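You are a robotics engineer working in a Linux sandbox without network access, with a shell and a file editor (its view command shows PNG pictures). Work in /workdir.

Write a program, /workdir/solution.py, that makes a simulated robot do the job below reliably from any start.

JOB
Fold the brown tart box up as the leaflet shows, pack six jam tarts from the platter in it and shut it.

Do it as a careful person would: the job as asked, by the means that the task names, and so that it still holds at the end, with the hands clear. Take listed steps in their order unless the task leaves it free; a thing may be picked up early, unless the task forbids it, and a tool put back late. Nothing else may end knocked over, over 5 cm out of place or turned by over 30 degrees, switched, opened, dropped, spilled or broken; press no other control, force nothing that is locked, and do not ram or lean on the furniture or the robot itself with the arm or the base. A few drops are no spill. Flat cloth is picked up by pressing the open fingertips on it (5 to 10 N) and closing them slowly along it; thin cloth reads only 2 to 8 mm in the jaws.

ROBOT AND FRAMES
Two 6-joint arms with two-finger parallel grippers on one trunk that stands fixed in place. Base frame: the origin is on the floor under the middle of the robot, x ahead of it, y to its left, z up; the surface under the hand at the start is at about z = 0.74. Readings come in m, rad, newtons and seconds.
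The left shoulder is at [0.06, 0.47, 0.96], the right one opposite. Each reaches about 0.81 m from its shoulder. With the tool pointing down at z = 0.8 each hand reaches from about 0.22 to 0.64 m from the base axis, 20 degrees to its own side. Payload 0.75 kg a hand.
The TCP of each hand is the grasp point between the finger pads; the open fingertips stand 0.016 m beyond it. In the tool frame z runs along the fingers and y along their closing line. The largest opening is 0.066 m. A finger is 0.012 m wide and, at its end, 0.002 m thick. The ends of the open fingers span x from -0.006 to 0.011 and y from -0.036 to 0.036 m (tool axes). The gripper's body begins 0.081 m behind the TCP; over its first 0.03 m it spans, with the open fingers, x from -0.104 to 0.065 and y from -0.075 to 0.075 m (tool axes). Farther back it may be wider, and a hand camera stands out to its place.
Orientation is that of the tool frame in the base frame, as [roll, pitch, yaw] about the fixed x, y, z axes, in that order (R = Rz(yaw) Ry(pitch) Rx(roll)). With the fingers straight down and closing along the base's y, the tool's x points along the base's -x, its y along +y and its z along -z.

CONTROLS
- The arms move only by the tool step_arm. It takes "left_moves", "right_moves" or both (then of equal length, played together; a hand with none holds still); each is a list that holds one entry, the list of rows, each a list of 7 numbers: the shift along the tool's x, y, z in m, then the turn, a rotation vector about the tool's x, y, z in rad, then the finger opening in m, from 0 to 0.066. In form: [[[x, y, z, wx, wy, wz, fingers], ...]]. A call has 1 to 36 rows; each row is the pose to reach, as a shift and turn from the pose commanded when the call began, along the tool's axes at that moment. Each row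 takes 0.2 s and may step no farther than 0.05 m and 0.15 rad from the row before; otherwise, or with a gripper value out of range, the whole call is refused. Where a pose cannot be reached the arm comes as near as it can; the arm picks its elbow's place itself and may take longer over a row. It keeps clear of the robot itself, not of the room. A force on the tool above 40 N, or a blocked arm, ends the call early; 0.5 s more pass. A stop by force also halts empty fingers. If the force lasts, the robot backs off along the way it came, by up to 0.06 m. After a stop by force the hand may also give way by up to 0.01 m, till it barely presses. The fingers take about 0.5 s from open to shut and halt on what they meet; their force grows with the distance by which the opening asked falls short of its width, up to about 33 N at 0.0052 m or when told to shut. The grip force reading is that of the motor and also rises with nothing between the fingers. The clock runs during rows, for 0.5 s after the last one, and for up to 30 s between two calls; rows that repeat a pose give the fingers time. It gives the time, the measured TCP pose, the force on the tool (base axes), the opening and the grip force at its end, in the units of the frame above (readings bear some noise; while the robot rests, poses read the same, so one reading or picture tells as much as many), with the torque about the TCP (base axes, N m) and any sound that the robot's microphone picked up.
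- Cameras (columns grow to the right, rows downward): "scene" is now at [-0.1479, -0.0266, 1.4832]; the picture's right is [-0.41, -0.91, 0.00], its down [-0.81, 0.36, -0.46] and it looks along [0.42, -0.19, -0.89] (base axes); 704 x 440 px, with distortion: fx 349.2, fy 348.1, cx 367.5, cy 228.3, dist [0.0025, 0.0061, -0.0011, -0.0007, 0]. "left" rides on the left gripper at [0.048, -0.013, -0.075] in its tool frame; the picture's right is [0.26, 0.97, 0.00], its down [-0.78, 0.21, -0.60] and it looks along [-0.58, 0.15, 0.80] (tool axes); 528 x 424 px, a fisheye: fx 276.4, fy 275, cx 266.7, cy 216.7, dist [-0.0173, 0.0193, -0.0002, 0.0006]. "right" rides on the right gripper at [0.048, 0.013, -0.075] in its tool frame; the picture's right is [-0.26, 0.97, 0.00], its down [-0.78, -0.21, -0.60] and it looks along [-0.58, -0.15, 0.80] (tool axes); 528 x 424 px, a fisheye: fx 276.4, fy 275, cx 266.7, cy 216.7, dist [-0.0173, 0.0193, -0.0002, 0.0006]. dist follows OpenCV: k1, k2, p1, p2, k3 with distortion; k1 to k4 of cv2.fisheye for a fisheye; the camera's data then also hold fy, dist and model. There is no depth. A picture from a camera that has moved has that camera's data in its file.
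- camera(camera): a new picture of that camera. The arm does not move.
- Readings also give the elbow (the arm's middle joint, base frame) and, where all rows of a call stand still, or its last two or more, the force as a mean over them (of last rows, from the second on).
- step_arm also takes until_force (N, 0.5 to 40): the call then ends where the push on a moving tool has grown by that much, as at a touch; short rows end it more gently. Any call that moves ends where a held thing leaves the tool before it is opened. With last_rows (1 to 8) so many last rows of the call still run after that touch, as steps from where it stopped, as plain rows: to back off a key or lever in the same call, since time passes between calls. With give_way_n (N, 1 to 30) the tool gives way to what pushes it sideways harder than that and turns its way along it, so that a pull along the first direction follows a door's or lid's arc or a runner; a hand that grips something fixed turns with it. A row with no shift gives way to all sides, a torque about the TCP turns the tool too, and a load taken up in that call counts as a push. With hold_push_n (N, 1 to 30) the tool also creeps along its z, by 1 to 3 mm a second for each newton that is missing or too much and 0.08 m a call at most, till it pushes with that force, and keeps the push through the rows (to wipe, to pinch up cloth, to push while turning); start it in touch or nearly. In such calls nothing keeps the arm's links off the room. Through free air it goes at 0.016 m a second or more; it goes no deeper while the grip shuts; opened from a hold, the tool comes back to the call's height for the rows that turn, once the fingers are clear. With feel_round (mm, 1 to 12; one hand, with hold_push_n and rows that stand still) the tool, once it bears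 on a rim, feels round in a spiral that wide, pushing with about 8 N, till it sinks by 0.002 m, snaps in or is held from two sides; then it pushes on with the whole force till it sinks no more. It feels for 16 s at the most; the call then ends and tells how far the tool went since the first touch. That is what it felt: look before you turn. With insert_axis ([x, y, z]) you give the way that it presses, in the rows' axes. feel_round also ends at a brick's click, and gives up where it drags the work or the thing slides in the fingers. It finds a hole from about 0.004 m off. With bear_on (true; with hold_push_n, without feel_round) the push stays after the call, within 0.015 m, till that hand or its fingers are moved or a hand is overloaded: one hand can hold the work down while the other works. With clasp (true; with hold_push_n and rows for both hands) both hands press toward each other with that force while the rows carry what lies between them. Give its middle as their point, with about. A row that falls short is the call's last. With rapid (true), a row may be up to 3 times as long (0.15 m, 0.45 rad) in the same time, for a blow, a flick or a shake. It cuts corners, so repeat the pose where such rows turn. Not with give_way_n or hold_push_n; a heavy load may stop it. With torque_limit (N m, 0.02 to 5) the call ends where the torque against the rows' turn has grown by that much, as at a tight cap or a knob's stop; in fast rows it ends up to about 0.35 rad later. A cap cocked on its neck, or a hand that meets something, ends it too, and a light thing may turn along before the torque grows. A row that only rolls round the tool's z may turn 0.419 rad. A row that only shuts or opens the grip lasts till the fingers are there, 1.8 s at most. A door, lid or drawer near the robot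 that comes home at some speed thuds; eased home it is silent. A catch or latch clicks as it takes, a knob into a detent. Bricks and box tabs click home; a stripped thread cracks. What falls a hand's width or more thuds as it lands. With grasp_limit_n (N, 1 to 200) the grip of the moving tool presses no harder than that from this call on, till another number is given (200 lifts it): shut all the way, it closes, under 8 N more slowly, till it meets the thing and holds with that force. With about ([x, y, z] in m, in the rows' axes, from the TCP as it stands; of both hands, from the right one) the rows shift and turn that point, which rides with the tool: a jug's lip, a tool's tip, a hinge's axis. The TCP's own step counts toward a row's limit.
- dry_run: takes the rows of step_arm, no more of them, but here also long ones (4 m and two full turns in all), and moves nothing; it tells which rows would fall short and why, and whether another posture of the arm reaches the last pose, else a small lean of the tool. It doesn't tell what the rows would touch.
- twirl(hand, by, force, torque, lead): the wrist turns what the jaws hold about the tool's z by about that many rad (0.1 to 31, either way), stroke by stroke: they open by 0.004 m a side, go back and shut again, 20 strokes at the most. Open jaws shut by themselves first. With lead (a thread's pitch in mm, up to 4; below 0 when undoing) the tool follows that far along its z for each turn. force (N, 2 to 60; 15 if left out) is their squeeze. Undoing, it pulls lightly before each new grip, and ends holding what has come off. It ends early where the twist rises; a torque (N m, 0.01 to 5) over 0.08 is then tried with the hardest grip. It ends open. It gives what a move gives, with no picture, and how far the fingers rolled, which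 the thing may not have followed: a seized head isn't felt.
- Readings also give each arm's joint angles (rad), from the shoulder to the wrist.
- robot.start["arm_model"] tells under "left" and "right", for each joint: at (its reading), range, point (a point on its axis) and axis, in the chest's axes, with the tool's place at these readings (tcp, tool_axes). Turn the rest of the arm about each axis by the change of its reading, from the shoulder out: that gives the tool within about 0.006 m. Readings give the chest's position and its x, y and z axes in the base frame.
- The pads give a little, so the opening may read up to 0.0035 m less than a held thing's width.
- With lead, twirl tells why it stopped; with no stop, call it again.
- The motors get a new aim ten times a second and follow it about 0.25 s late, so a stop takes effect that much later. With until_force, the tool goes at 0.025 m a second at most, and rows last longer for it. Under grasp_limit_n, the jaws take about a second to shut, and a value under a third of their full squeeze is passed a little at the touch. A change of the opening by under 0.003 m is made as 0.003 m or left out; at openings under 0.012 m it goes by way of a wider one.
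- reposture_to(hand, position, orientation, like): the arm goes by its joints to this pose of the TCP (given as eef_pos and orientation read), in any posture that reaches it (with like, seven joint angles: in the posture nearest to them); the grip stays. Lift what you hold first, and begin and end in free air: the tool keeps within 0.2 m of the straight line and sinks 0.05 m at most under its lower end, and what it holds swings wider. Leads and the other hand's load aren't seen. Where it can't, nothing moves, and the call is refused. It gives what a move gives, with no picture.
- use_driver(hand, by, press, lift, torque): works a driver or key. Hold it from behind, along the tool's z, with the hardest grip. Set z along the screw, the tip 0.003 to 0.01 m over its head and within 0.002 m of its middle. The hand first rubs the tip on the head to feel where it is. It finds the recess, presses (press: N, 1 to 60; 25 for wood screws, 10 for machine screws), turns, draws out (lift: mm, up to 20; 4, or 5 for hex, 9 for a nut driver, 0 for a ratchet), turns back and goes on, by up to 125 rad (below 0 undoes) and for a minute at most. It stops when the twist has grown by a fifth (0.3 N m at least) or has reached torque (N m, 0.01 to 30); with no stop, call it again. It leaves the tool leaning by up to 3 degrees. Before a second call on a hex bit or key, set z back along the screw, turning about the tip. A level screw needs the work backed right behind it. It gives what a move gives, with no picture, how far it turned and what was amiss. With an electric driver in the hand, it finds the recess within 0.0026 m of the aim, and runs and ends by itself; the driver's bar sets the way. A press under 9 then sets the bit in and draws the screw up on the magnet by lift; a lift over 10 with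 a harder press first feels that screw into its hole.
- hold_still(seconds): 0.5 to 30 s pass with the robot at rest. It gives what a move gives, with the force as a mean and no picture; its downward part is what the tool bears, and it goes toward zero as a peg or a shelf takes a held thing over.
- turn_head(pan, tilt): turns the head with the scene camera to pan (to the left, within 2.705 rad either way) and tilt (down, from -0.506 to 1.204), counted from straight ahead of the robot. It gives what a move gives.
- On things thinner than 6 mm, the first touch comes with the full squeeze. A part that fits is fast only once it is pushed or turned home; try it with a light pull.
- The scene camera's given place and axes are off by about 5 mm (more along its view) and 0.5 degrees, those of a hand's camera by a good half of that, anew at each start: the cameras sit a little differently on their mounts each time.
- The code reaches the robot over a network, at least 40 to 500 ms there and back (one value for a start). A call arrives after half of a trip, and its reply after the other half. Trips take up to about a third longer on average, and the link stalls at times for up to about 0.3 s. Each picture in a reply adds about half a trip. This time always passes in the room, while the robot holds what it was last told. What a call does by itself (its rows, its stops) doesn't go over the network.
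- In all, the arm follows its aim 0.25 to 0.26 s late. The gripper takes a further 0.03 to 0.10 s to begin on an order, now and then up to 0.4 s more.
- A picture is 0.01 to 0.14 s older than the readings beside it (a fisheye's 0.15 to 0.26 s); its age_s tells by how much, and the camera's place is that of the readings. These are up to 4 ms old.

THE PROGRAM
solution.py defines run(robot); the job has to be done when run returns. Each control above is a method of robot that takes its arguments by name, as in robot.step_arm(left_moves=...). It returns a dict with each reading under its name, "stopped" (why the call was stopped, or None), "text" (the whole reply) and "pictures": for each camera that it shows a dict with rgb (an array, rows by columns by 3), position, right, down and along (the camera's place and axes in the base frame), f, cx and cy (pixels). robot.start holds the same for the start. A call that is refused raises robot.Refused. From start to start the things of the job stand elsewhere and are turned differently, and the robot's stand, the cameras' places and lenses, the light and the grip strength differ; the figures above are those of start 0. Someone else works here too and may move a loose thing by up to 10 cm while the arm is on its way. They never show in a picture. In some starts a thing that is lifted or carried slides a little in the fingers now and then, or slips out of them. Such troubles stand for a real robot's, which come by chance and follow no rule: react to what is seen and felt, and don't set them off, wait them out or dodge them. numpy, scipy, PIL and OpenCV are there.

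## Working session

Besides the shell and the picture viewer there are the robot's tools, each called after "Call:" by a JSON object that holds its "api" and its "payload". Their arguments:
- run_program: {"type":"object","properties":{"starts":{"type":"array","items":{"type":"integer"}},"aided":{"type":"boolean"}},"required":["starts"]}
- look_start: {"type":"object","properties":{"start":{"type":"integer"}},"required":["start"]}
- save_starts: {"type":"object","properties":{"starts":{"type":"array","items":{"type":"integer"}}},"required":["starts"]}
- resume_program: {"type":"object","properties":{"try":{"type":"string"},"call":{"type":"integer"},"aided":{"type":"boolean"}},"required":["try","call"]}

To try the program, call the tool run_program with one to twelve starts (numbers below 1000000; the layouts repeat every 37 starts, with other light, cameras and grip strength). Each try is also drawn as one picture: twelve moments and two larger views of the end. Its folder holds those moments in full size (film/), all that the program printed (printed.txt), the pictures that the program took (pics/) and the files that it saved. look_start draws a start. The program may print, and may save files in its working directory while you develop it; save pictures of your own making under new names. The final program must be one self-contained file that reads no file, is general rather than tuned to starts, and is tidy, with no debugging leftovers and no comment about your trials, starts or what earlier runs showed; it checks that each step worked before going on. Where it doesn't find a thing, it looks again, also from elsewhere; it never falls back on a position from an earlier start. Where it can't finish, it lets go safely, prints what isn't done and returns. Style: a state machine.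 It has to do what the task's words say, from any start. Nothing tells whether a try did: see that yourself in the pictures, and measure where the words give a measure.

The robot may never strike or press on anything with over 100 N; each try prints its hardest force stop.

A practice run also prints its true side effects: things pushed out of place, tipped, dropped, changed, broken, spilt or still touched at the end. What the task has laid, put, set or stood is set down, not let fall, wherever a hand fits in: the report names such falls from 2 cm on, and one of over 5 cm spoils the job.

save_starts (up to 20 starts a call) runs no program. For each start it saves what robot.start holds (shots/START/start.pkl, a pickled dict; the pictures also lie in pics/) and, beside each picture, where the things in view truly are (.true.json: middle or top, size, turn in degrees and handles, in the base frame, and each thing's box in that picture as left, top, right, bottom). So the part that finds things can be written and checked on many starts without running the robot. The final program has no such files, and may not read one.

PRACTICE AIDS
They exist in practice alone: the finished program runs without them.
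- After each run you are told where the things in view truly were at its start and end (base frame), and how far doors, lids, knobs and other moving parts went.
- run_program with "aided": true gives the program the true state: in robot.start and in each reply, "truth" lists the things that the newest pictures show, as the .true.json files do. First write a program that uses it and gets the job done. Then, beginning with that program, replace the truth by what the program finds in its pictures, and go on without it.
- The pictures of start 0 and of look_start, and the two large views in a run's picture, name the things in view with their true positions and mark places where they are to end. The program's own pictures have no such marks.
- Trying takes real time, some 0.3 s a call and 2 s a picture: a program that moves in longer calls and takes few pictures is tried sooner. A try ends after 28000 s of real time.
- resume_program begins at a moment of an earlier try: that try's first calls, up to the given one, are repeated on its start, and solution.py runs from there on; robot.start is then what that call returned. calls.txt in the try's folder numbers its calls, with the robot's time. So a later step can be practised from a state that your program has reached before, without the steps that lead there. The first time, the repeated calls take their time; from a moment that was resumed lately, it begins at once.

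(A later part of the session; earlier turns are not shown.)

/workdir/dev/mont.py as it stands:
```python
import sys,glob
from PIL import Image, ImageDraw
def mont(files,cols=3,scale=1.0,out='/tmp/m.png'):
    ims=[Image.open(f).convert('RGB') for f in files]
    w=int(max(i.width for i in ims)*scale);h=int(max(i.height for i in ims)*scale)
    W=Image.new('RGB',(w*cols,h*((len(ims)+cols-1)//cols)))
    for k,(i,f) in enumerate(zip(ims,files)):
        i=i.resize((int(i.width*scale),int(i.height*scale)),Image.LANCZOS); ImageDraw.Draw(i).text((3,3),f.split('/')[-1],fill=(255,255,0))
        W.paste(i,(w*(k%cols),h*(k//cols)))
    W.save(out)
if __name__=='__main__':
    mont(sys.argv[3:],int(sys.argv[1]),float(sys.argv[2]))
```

```bash
cd /workdir; ls runs/010_start2/pics/*.png | tail -5; python3 dev/mont.py 2 1.6 $(ls runs/010_start2/pics/0*_left.png | tail -n +2|head -4)
```

```text
runs/010_start2/pics/021_right.png
runs/010_start2/pics/030_left.png
runs/010_start2/pics/037_left.png
runs/010_start2/pics/044_left.png
runs/010_start2/pics/052_left.png
```

View /tmp/m.png

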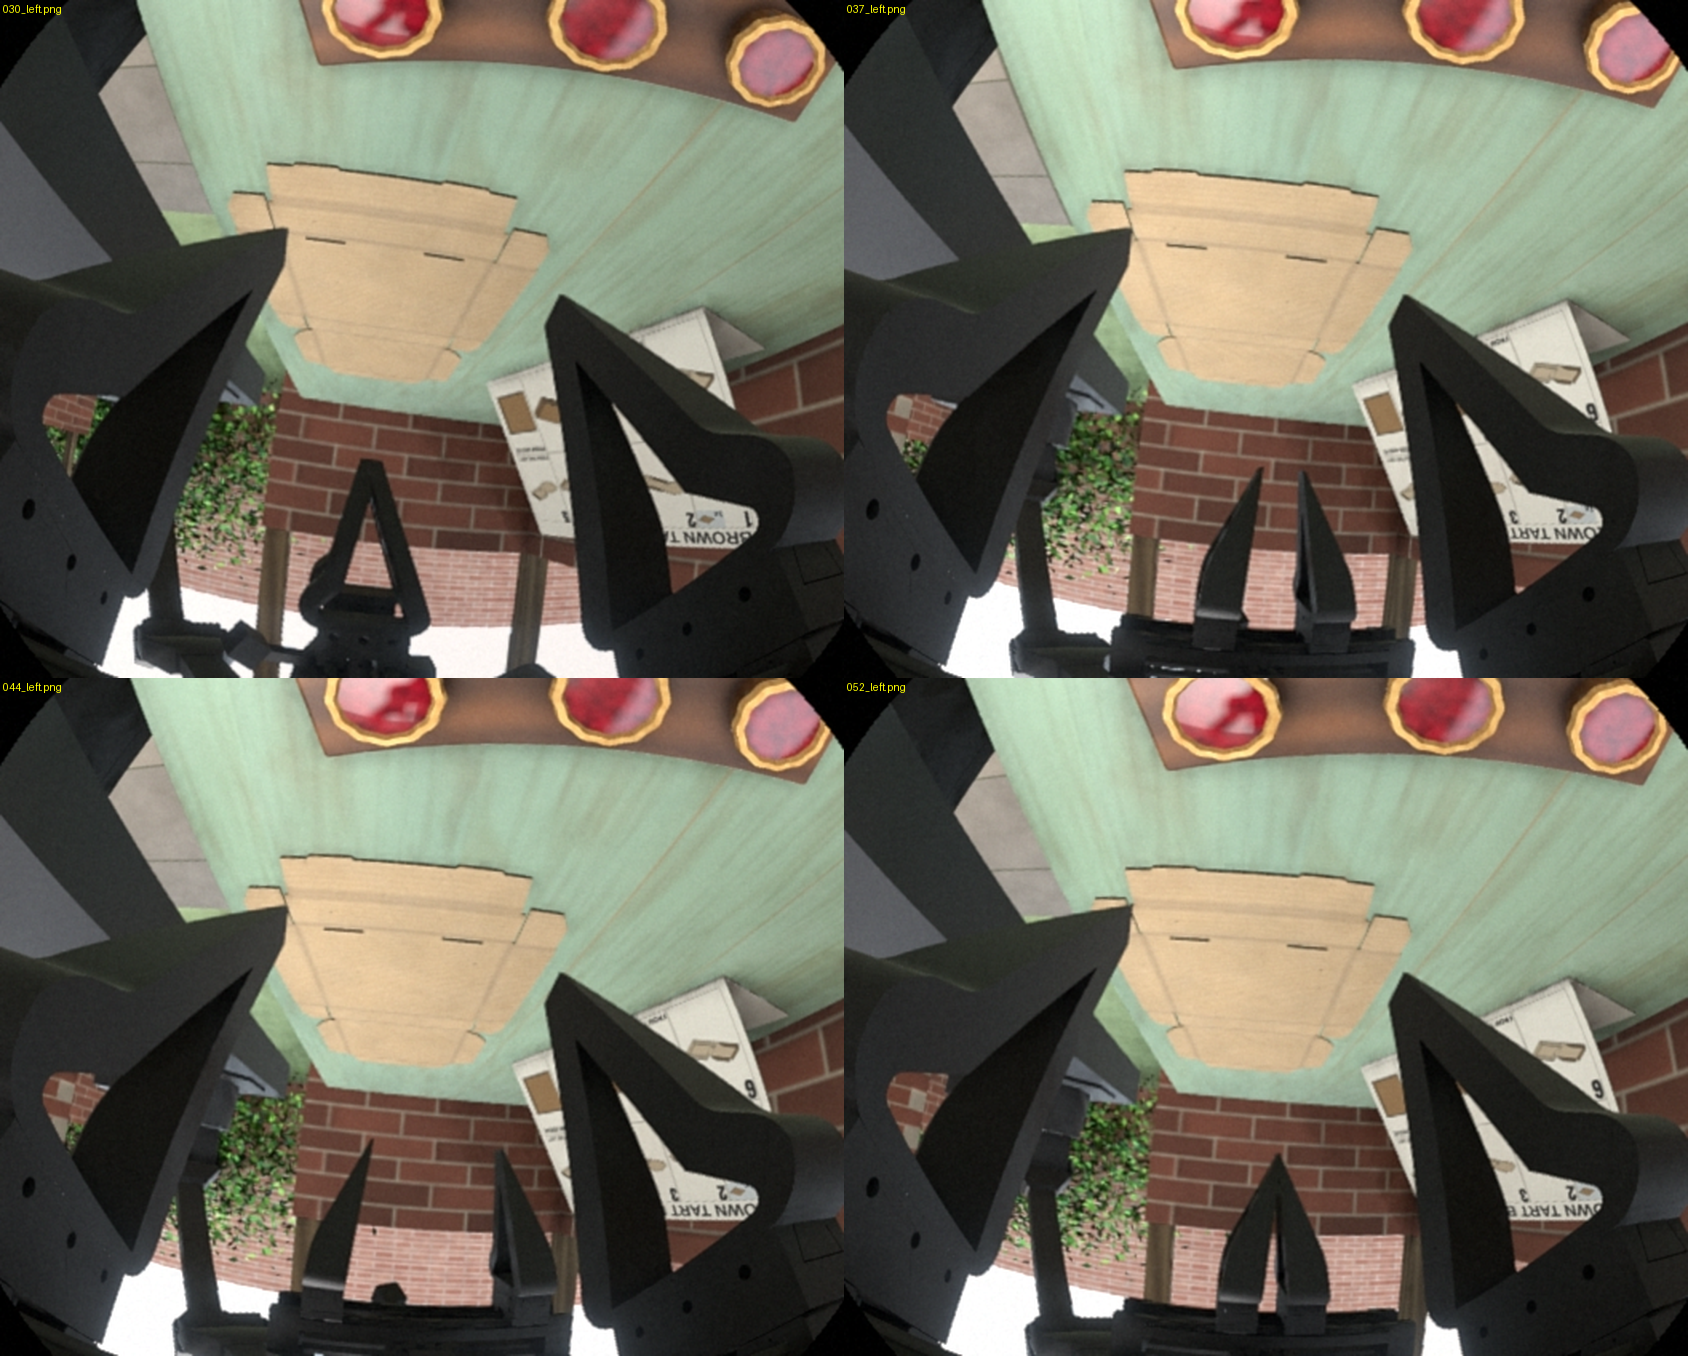

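```bash
cd /workdir && ls && ls dev runs && wc -l dev/*.py
```

```text
dev
pics
runs
shots
solution.py
start0
dev:
__pycache__
ba.py
ba2.py
base.py
cam.py
dbg.py
ex.py
fit0.py
kin.py
lib.py
mont.py
p1_geometry.py
p2_box.py
p3_vision.py
p4_motion.py

runs:
003_start8
004_start6
005_start6
006_start6
007_start1
007_start8
008_start1
009_start1
009_start25
010_start2
   32 dev/ba.py
   83 dev/ba2.py
   29 dev/base.py
   25 dev/cam.py
   29 dev/dbg.py
   18 dev/ex.py
   55 dev/fit0.py
   26 dev/kin.py
   13 dev/lib.py
   12 dev/mont.py
  123 dev/p1_geometry.py
  115 dev/p2_box.py
  279 dev/p3_vision.py
  194 dev/p4_motion.py
 1033 total
```

```bash
cd /workdir && cat dev/p1_geometry.py dev/p2_box.py
```

```text
import itertools

import cv2
import numpy as np
from scipy.ndimage import map_coordinates
from scipy.spatial.transform import Rotation

# ---------------------------------------------------------------- geometry

MM = 0.001
DEG = np.pi / 180
EX, EY, EZ = np.eye(3)
TABLE_Z = 0.74


def unit(v):
    v = np.asarray(v, float)
    return v / (np.linalg.norm(v, axis=-1, keepdims=True) + 1e-12)


def cross(a, b):
    a, b = np.asarray(a), np.asarray(b)
    return a[..., [1, 2, 0]] * b[..., [2, 0, 1]] - a[..., [2, 0, 1]] * b[..., [1, 2, 0]]


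def rot(vector):
    return cv2.Rodrigues(np.asarray(vector, float))[0]


def rotvec(matrix):
    return Rotation.from_matrix(matrix).as_rotvec()


def rot_y(a):
    c, s = np.cos(a), np.sin(a)
    return np.array([[c, 0, s], [0, 1.0, 0], [-s, 0, c]])


def rot_z(a):
    c, s = np.cos(a), np.sin(a)
    return np.array([[c, -s, 0], [s, c, 0], [0, 0, 1.0]])


def wrap(angle, period=2 * np.pi):
    return (angle + period / 2) % period - period / 2


def tool_axes(along, closing):
    """Tool orientation with the fingers along one vector, closing along another."""
    z = unit(along)
    y = unit(closing - z * (z @ closing))
    return np.column_stack([cross(y, z), y, z])


DOWN = tool_axes(-EZ, EY)

# ---------------------------------------------------------------- arm kinematics

HANDS = ("left", "right")
SIDE = {"left": 1.0, "right": -1.0}
OTHER = {"left": "right", "right": "left"}
JOINT_MIN = np.array([-3.05, -1.81, 0.30, -3.05, -1.83, -3.05])
JOINT_MAX = np.array([3.05, 1.22, 3.10, 3.05, 2.19, 3.05])
UPPER_ARM = np.array([0.0595, 0.0, 0.3])
FOREARM = 0.3
WRIST_TO_TCP = 0.1998


def shoulder(hand):
    return np.array([0.06, 0.47 * SIDE[hand], 0.96])


def chain(hand, q):
    """TCP position and axes, then a point on each joint's axis and that axis."""
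    k, top = -SIDE[hand], shoulder(hand)
    r0 = rot_z(k * q[0])
    r2 = r0 @ rot_y(q[1] + q[2])
    elbow = top + r0 @ rot_y(q[1]) @ UPPER_ARM
    wrist = elbow + r2[:, 2] * FOREARM
    r3 = r2 @ rot_z(k * q[3])
    r5 = r3 @ rot_y(q[4]) @ rot_z(k * q[5])
    points = np.array([top, top, elbow, wrist, wrist, wrist])
    axes = np.array([k * EZ, r0[:, 1], r0[:, 1], k * r2[:, 2], r3[:, 1], k * r5[:, 2]])
    return wrist + r5[:, 2] * WRIST_TO_TCP, r5, points, axes


def forward(hand, q):
    return chain(hand, q)[:2]


def inverse(hand, position, axes, like=None):
    """Joint angles for a pose, with the wrist posture nearest to `like`."""
    k = -SIDE[hand]
    w = position - axes[:, 2] * WRIST_TO_TCP - shoulder(hand)
    a, crank = np.linalg.norm(UPPER_ARM), np.arctan2(UPPER_ARM[0], UPPER_ARM[2])
    bend = np.arccos(np.clip((w @ w - a * a - FOREARM ** 2) / (2 * a * FOREARM), -1, 1))
    yaw = np.arctan2(w[1], w[0])
    q1 = (np.arctan2(np.hypot(w[0], w[1]), w[2]) - crank
          - np.arctan2(FOREARM * np.sin(bend), a + FOREARM * np.cos(bend)))
    q2 = bend + crank
    m = (rot_z(yaw) @ rot_y(q1 + q2)).T @ axes
    options = [np.array([k * yaw, q1, q2, k * np.arctan2(s * m[1, 2], s * m[0, 2]),
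                         s * np.arccos(np.clip(m[2, 2], -1, 1)),
                         k * np.arctan2(s * m[2, 1], -s * m[2, 0])]) for s in (1, -1)]
    if like is None:
        return min(options, key=lambda q: abs(q[3]))
    return min((like + wrap(q - like) for q in options), key=lambda q: abs(q - like).sum())


def joint_margin(q):
    return min((q - JOINT_MIN).min(), (JOINT_MAX - q).min())


def gravity_torque(hand, q):
    """Rough torque of the links' weight about each joint."""
    _, axes, points, joint_axes = chain(hand, q)
    masses = ((0.8, (points[1] + points[2]) / 2, 2), (0.9, 0.4 * points[2] + 0.6 * points[3], 3),
              (0.9, points[3] + 0.09 * axes[:, 2], 6))
    torque = np.zeros(6)
    for mass, centre, joints in masses:
        torque[:joints] += (cross(centre - points, -9.8 * mass * EZ) * joint_axes).sum(1)[:joints]
    return torque

# ---------------------------------------------------------------- the box
# Box frame: origin in the middle of the floor panel, halfway through the card;
# y points to the front wall, z up.  "Far" is the +x side, "near" the -x side.

HALF_CARD = 1.5 * MM
SIDE_X, EAR_Y, FRONT_Y, TOP_Y, INNER_Y = 96.5, 98.2, 101.7, 144.7, 151.5
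BACK_Y, LID_Y, FLAP_Y, WING_X = -101.6, -145.0, -338.5, 91.8


class Panel:
    """A stiff piece of the blank.  The outline is in mm, as it lies flat."""

    def __init__(self, parent, pivot, axis, outline, creases):
        self.parent = parent
        self.pivot = np.array([*pivot, 0.0]) * MM
        self.axis = np.array([*axis, 0.0])
        self.outline = np.array(outline, float) * MM
        self.creases = creases          # sides of the outline that are not cut edges


def make_panels():
    def both(half):
        return half + [(-x, y) for x, y in reversed(half)]

    panels = {
        "floor": Panel(None, (0, 0), (1, 0), both([(SIDE_X, FRONT_Y), (SIDE_X, BACK_Y)]), (0, 1, 2, 3)),
        "front": Panel("floor", (0, FRONT_Y), (1, 0), both([(98.5, TOP_Y), (98.5, FRONT_Y)]), (1, 3)),
        "top": Panel("front", (0, TOP_Y), (1, 0), both([(94, INNER_Y), (94, TOP_Y)]), (1, 3)),
        "inner": Panel("top", (0, INNER_Y), (1, 0), both(
            [(37, 192.8), (39, 195.8), (67, 195.8), (69, 192.8), (91.3, 192.8), (94, INNER_Y)]), (5,)),
        "back": Panel("floor", (0, BACK_Y), (-1, 0), both([(SIDE_X, BACK_Y), (SIDE_X, LID_Y)]), (1, 3)),
        "lid": Panel("back", (0, LID_Y), (-1, 0), both([(WING_X, LID_Y), (WING_X, FLAP_Y)]), (0, 1, 2, 3)),
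        "flap": Panel("lid", (0, FLAP_Y), (-1, 0), both([(87.6, FLAP_Y), (75.6, -373.8)]), (3,)),
    }
    for name, s in (("far", 1), ("near", -1)):
        def half(parent, pivot, axis, outline, creases):
            return Panel(parent, (s * pivot[0], pivot[1]), axis, [(s * x, y) for x, y in outline], creases)

        side = name + " side"
        panels[side] = half("floor", (SIDE_X, 0), (0, -s), [
            (SIDE_X, EAR_Y), (140, EAR_Y), (140, -EAR_Y), (SIDE_X, -EAR_Y)], (0, 2, 3))
        panels[name + " front ear"] = half(side, (119, EAR_Y), (1, 0), [
            (100, EAR_Y), (100, 154.3), (128, 154.3), (138.1, 134.3), (138.1, EAR_Y)], (4,))
        panels[name + " back ear"] = half(side, (119, -EAR_Y), (-1, 0), [
            (100, -EAR_Y), (100, -149.6), (128, -149.6), (138.1, -129.4), (138.1, -EAR_Y)], (4,))
        panels[name + " wing"] = half("lid", (WING_X, -240), (0, -s), [
            (WING_X, -151), (102.4, -154.5), (111.9, -162.9), (127.3, -189), (127.3, -318.7),
            (WING_X, -333)], (5,))
    return panels


PANELS = make_panels()
NAMES = list(PANELS)
FOLDS = NAMES[1:]
SLOTS = [np.array([(s * 35, 92.8), (s * 71.5, 92.8), (s * 71.5, 97.2), (s * 35, 97.2)]) * MM for s in (1, -1)]


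def panel_poses(origin, axes, angles):
    """For each panel the (R, t) that takes its flat coordinates to the base frame."""
    poses = {"floor": (axes, origin)}
    for name in FOLDS:
        panel = PANELS[name]
        r, t = poses[panel.parent]
        turn = rot(panel.axis * angles.get(name, 0.0))
        poses[name] = (r @ turn, t + r @ (panel.pivot - turn @ panel.pivot))
    return poses


def inside(outline, points, margin=0.0):
    """Which 2-D points lie within the convex hull of an outline, by at least a margin."""
    hull = cv2.convexHull(outline.astype(np.float32))[:, 0].astype(float)
    along = unit(np.roll(hull, -1, 0) - hull)
    inward = along[:, ::-1] * [-1, 1]
    return (points @ inward.T - (hull * inward).sum(1) > margin).all(1)


def sample_cut_edges():
    """Points along all cut edges: panel, edge number, flat position and outward normal."""
    rings = [(name, p.outline, p.creases, 1) for name, p in PANELS.items()]
    rings += [("floor", slot, (), -1) for slot in SLOTS]
    rows, edge = [], 0
    for name, outline, creases, sense in rings:
        following = np.roll(outline, -1, 0)
        sense *= np.sign((outline[:, 0] * following[:, 1] - outline[:, 1] * following[:, 0]).sum())
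        for i, (a, b) in enumerate(zip(outline, following)):
            length = np.linalg.norm(b - a)
            if i in creases or length < 4.2 * MM:
                continue
            normal = sense * unit(b - a)[::-1] * [1, -1]
            count = max(1, int(length / (4 * MM)))
            rows += [(NAMES.index(name), edge, *(a + (b - a) * (k + 0.5) / count), 0, *normal, 0)
                     for k in range(count)]
            edge += 1
    rows = np.array(rows)
    return rows[:, 0].astype(int), rows[:, 1].astype(int), rows[:, 2:5], rows[:, 5:8]


EDGE_PANEL, EDGE_NUMBER, EDGE_POINT, EDGE_NORMAL = sample_cut_edges()


def first_hit(poses, eye, directions):
    """For rays from the eye: the distance to the nearest panel's face, and that panel."""
    best, which = np.full(len(directions), np.inf), np.full(len(directions), -1)
    for i, name in enumerate(NAMES):
        r, t = poses[name]
        start, d = (eye - t) @ r, directions @ r
        with np.errstate(divide="ignore", invalid="ignore"):
            reach = (np.sign(start[2]) * HALF_CARD - start[2]) / d[:, 2]
            spot = start[:2] + d[:, :2] * reach[:, None]
            hit = (reach > 0) & (reach < best) & inside(PANELS[name].outline, spot)
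            if name == "floor":
                hit &= ~inside(SLOTS[0], spot) & ~inside(SLOTS[1], spot)
        best[hit], which[hit] = reach[hit], i
    return best, which
```

```bash
cd /workdir && cat dev/p3_vision.py
```

```text
# ---------------------------------------------------------------- pictures

class Picture:
    """One picture with its lens, and the maps that edges are looked for in."""

    def __init__(self, camera, data, joints=None, tool=None):
        self.camera, self.joints = camera, joints
        self.rgb = np.asarray(data["rgb"])
        self.focal = np.array([data["f"], data["fy"]])
        self.centre = np.array([data["cx"], data["cy"]])
        self.dist = np.asarray(data["dist"], float)
        self.fisheye = data["model"] == "fisheye"
        self.eye = np.asarray(data["position"], float)
        u, _, vt = np.linalg.svd(np.column_stack([data["right"], data["down"], data["along"]]))
        self.axes = u @ vt
        if tool is None:
            self.mount = (self.eye, self.axes)
        else:
            self.mount = (tool[1].T @ (self.eye - tool[0]), tool[1].T @ self.axes)
        smooth = cv2.GaussianBlur(self.rgb.astype(np.float32), (0, 0), 0.7) + 6
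        self.light = np.log(smooth[..., :2].mean(2))
        self.warmth = np.log(smooth[..., 0] / smooth[..., 1])
        dark = (smooth.max(2) < 0.42 * np.percentile(smooth.max(2), 85)).astype(np.uint8)
        dark = cv2.morphologyEx(dark, cv2.MORPH_OPEN, np.ones((5, 5), np.uint8))
        self.clear = 1.0 - cv2.dilate(dark, np.ones((5, 5), np.uint8))

    def project(self, points):
        c = (np.asarray(points, float) - self.eye) @ self.axes
        d = self.dist
        if self.fisheye:
            r = np.hypot(c[..., 0], c[..., 1]) + 1e-12
            angle = np.minimum(np.arctan2(r, c[..., 2]), 1.6)
            a2 = angle ** 2
            xy = c[..., :2] * (angle * (1 + a2 * (d[0] + a2 * (d[1] + a2 * (d[2] + a2 * d[3])))) / r)[..., None]
        else:
            x, y = np.moveaxis(c[..., :2] / np.maximum(c[..., 2:], 1e-3), -1, 0)
            r2 = x * x + y * y
            k = 1 + r2 * (d[0] + r2 * (d[1] + r2 * d[4]))
            xy = np.stack([x * k + 2 * d[2] * x * y + d[3] * (r2 + 2 * x * x),
                           y * k + d[2] * (r2 + 2 * y * y) + 2 * d[3] * x * y], -1)
        return xy * self.focal + self.centre

    def rays(self, pixels):
        matrix = np.array([[self.focal[0], 0, self.centre[0]], [0, self.focal[1], self.centre[1]], [0, 0, 1]])
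        undistort = cv2.fisheye.undistortPoints if self.fisheye else cv2.undistortPoints
        flat = undistort(np.asarray(pixels, float).reshape(-1, 1, 2), matrix, self.dist).reshape(-1, 2)
        return unit(np.c_[flat, np.ones(len(flat))] @ self.axes.T)

    def plan_view(self, layer, xs, ys, z):
        """A map of the picture as seen from straight above; rows follow xs, columns ys."""
        grid = np.stack([*np.meshgrid(xs, ys, indexing="ij"), np.full((len(xs), len(ys)), z)], -1)
        pixels = self.project(grid).astype(np.float32)
        return cv2.remap(layer, pixels[..., 0], pixels[..., 1], cv2.INTER_LINEAR)


def read_map(layer, pixels):
    return map_coordinates(layer, [pixels[..., 1], pixels[..., 0]], order=1, cval=0.0)


def find_flat_blank(picture):
    """Place and turn of the flat blank, by matching its outline; and how well it matches."""
    step = 4 * MM
    xs, ys = np.arange(-0.1, 1.1, step), np.arange(-1.1, 0.8, step)
    seen = picture.plan_view(picture.clear.astype(np.float32), xs, ys, TABLE_Z) > 0.99
    warmth = picture.plan_view(picture.warmth, xs, ys, TABLE_Z)
    light = picture.plan_view(picture.light, xs, ys, TABLE_Z)
    bench = seen & ((xs > 0.25) & (xs < 0.65))[:, None] & (abs(ys + 0.15) < 0.55)
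    table_warmth = np.percentile(warmth[bench], 25)
    table = seen & (warmth < table_warmth + 0.12)
    card = seen & (abs(warmth - table_warmth - 0.32) < 0.17) & (light > np.median(light[table & bench]) - 0.25)
    evidence = (card.astype(np.float32) - table)
    best, size = (-np.inf, None, None), 104
    for yaw in np.arange(-180, 180, 3) * DEG:
        shape = np.zeros((2 * size + 1, 2 * size + 1), np.uint8)
        for panel in PANELS.values():
            corners = (panel.outline @ rot_z(yaw)[:2, :2].T / step + size)[:, ::-1]
            cv2.fillPoly(shape, [np.round(corners * 8).astype(np.int32)], 1, shift=3)
        pattern = 2.0 * shape - cv2.dilate(shape, np.ones((11, 11), np.uint8))
        score = cv2.filter2D(evidence, -1, (pattern / abs(pattern).sum()).astype(np.float32),
                             borderType=cv2.BORDER_CONSTANT)
        i, j = np.unravel_index(score.argmax(), score.shape)
        if score[i, j] > best[0]:
            best = (float(score[i, j]), np.array([xs[i], ys[j]]), yaw)
    return best


# ---------------------------------------------------------------- the estimate

SCENE = slice(0, 6)
OFFSETS = {"left": slice(6, 12), "right": slice(20, 26)}
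FLEX = {"left": slice(12, 14), "right": slice(26, 28)}
MOUNT = {"left": slice(14, 20), "right": slice(28, 34)}
BOX = slice(34, 40)
ANGLE = {name: 40 + i for i, name in enumerate(FOLDS)}
STATES = 40 + len(FOLDS)


class Estimate:
    """A Kalman filter over the cameras' and joints' errors, the box's pose and its folds."""

    def __init__(self):
        self.x = np.zeros(STATES)
        spread = np.full(STATES, 1e-4)
        spread[SCENE] = [6 * MM] * 3 + [0.6 * DEG] * 3
        for hand in HANDS:
            spread[OFFSETS[hand]] = np.array([1.5, 1, 1, 4, 2, 2]) * DEG
            spread[FLEX[hand]] = 0.05 * DEG
            self.x[FLEX[hand]] = np.array([0.01, -0.12]) * DEG
            spread[MOUNT[hand]] = [2.5 * MM] * 3 + [0.3 * DEG] * 3
        self.cov = np.diag(spread ** 2)
        self.x[BOX][2] = TABLE_Z + HALF_CARD

    # -- the arms and cameras

    def joint_error(self, hand, q):
        error = self.x[OFFSETS[hand]].copy()
        error[1:3] += self.x[FLEX[hand]] * gravity_torque(hand, q)[1:3]
        return error

    def true_joints(self, hand, reading):
        return reading + self.joint_error(hand, reading)

    def reading_for(self, hand, q):
        return q - self.joint_error(hand, q - self.x[OFFSETS[hand]])

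    def place_camera(self, picture, jitter=np.zeros(6)):
        """Sets the picture's true pose; returns how its shift and turn follow the states."""
        follow = np.zeros((6, STATES))
        eye, axes = picture.mount
        if picture.camera == "scene":
            eye, axes = eye + self.x[SCENE][:3], rot(self.x[SCENE][3:]) @ axes
            follow[:, SCENE] = np.eye(6)
        else:
            hand = picture.camera
            tcp, tool, points, joint_axes = chain(hand, self.true_joints(hand, picture.joints))
            mount = self.x[MOUNT[hand]]
            eye, axes = tcp + tool @ (eye + mount[:3]), tool @ rot(mount[3:]) @ axes
            jacobian = np.r_[cross(joint_axes, eye - points).T, joint_axes.T]
            follow[:, OFFSETS[hand]] = jacobian
            follow[:, FLEX[hand]] = (jacobian * gravity_torque(hand, picture.joints))[:, 1:3]
            follow[:, MOUNT[hand]] = np.kron(np.eye(2), tool)
        picture.eye, picture.axes = eye + jitter[:3], rot(jitter[3:]) @ axes
        return follow

    # -- the box

    @property
    def origin(self):
        return self.x[BOX][:3].copy()

    @property
    def yaw(self):
        return self.x[BOX][5]

    @property
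    def axes(self):
        return rot([*self.x[BOX][3:5], 0]) @ rot_z(self.yaw)

    def angle(self, fold):
        return self.x[ANGLE[fold]]

    def poses(self, **angles):
        return panel_poses(self.origin, self.axes, {name: self.angle(name) for name in FOLDS})

    def forget(self, index, value, spread):
        self.x[index] = value
        self.cov[index, :] = self.cov[:, index] = 0
        self.cov[index, index] = spread ** 2

    def put_box(self, xy, yaw, spread, turn_spread):
        for k, value, s in ((0, xy[0], spread), (1, xy[1], spread), (5, yaw, turn_spread)):
            self.forget(BOX.start + k, value, s)

    def loosen_box(self, shift, turn):
        for k, s in ((0, shift), (1, shift), (5, turn)):
            self.cov[BOX.start + k, BOX.start + k] += s * s

    # -- fitting the model to a picture

    def visible_edges(self, picture):
        """The model's cut-edge points that the picture should show."""
        poses = self.poses()
        turn = np.array([poses[name][0] for name in NAMES])[EDGE_PANEL]
        shift = np.array([poses[name][1] for name in NAMES])[EDGE_PANEL]
        points = np.einsum("nij,nj->ni", turn, EDGE_POINT) + shift
        outward = np.einsum("nij,nj->ni", turn, EDGE_NORMAL)
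        face = turn[:, :, 2] * np.sign(((picture.eye - points) * turn[:, :, 2]).sum(1))[:, None]
        points = points + face * HALF_CARD
        distance = np.linalg.norm(points - picture.eye, axis=1)
        pixels = picture.project(points)
        normal = unit(picture.project(points + cross(outward, face) * MM) - pixels)[:, ::-1] * [1, -1]
        scale = ((picture.project(points + outward * MM) - pixels) * normal).sum(1)
        normal *= np.sign(scale)[:, None]
        rim = ((picture.project(points - 2 * face * HALF_CARD) - pixels) * normal).sum(1)
        seen = (read_map(picture.clear, pixels) > 0.99) & (abs(scale) > 0.15 * picture.focal[0] * MM / distance)
        seen &= first_hit(poses, picture.eye, unit(points - picture.eye))[0] > distance - 2 * MM
        index = np.flatnonzero(seen)
        beyond = picture.rays(pixels[index] + normal[index] * (np.maximum(rim[index], 0) + 3)[:, None]) \
            if len(index) else np.zeros((0, 3))
        behind = first_hit(poses, picture.eye, beyond)[1]
        return dict(index=index, points=points[index], pixels=pixels[index], normal=normal[index],
                    rim=rim[index], behind=behind, distance=distance[index])

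    def edge_jacobian(self, picture, edges, follow):
        """How far each edge point moves along its normal, in pixels, per state and per jitter."""
        points, poses = edges["points"], self.poses()
        base = picture.project(points)
        slope = np.stack([((picture.project(points + 1e-5 * e) - base) * edges["normal"]).sum(1) / 1e-5
                          for e in np.eye(3)], 1)
        by_camera = -np.c_[slope, cross(points - picture.eye, slope)]
        jacobian = by_camera @ follow
        jacobian[:, BOX] = np.c_[slope, cross(points - self.origin, slope)]
        for i, name in enumerate(NAMES):
            rows = EDGE_PANEL[edges["index"]] == i
            while name != "floor":
                (r, t), panel = poses[name], PANELS[name]
                jacobian[rows, ANGLE[name]] = cross(points[rows] - t - r @ panel.pivot, slope[rows]) @ r @ panel.axis
                name = panel.parent
        return np.c_[jacobian, by_camera]

    @staticmethod
    def edge_strength(picture, edges, offsets):
        """How much the picture looks like each edge point, at offsets along its normal."""
        normal = edges["normal"][:, None]
        pixels = edges["pixels"][:, None] + normal * offsets[..., None]

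        def drop(layer, before, after):
            return read_map(layer, pixels - before * normal) - read_map(layer, pixels + after * normal)

        rim = np.clip(edges["rim"], 0, 12)[:, None, None]
        cooler = drop(picture.warmth, 1.2, 1.2 + rim)
        darker = drop(picture.light, 1.0, 1.0)
        over_table = np.where(edges["rim"][:, None] > 1.2, np.minimum(cooler, 0.8 * darker), cooler) / 0.2
        over_card = np.where(edges["rim"][:, None] > 0.8, darker, abs(darker)) / 0.3
        strength = np.where(edges["behind"][:, None] < 0, over_table, over_card)
        clear = np.minimum(read_map(picture.clear, pixels - 2 * normal), read_map(picture.clear, pixels + 2 * normal))
        return np.maximum(strength, 0) * (clear > 0.99)

    def fit(self, picture, least=0.5, rounds=8):
        """Updates the estimate from a picture that shows at least that share of the model's edges."""
        jitter_spread = np.array([0.5 * MM] * 3 + [0.15 * DEG] * 3) * (0.3 if picture.camera == "scene" else 1)
        prior_x = np.r_[self.x, np.zeros(6)]
        prior = np.zeros((STATES + 6, STATES + 6))
        prior[:STATES, :STATES], prior[STATES:, STATES:] = self.cov, np.diag(jitter_spread ** 2)
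        prior_information = np.linalg.inv(prior)
        x, cov, share = prior_x.copy(), prior, 0.0
        for k in range(rounds):
            follow = self.place_camera(picture, x[STATES:])
            edges = self.visible_edges(picture)
            if len(edges["index"]) < 12:
                break
            jacobian = self.edge_jacobian(picture, edges, follow)
            expected = np.sqrt(((jacobian @ prior) * jacobian).sum(1))
            window = np.clip(np.minimum(2.5 * expected, 60) * 0.55 ** k, 2.5, None)
            offsets = np.linspace(-1, 1, int(np.clip(4 * window.max(), 21, 161)))[None] * window[:, None]
            strength = self.edge_strength(picture, edges, offsets)
            best = (np.minimum(strength, 0.8) + 0.2 * strength - 0.3 * (offsets / window[:, None]) ** 2).argmax(1)
            rows = np.arange(len(best))
            found = (strength[rows, best] > 0.3) & (best > 0) & (best < offsets.shape[1] - 1)
            miss = offsets[rows, best]
            numbers = EDGE_NUMBER[edges["index"]]
            noise = np.hypot(0.3, 0.3 * MM * picture.focal[0] / edges["distance"])
            weight = found / noise ** 2 / np.maximum(1, np.bincount(numbers, found)[numbers] / 4)
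            step = np.zeros(len(x))
            for _ in range(4):
                robust = weight / (1 + ((miss - jacobian @ step) / (0.35 * window)) ** 2) ** 2
                information = prior_information + jacobian.T @ (jacobian * robust[:, None])
                step = np.linalg.solve(information, jacobian.T @ (robust * miss) + prior_information @ (prior_x - x))
            x, cov = x + step, np.linalg.inv(information)
            self.x = x[:STATES].copy()
            picture.matched = found & (abs(miss - jacobian @ step) < 1.5)
            picture.edges, share = edges, picture.matched.mean()
        if share < least:
            x, cov = prior_x, prior
        self.x = x[:STATES].copy()
        self.cov = (cov[:STATES, :STATES] + cov[:STATES, :STATES].T) / 2
        self.place_camera(picture, x[STATES:])
        return share
```

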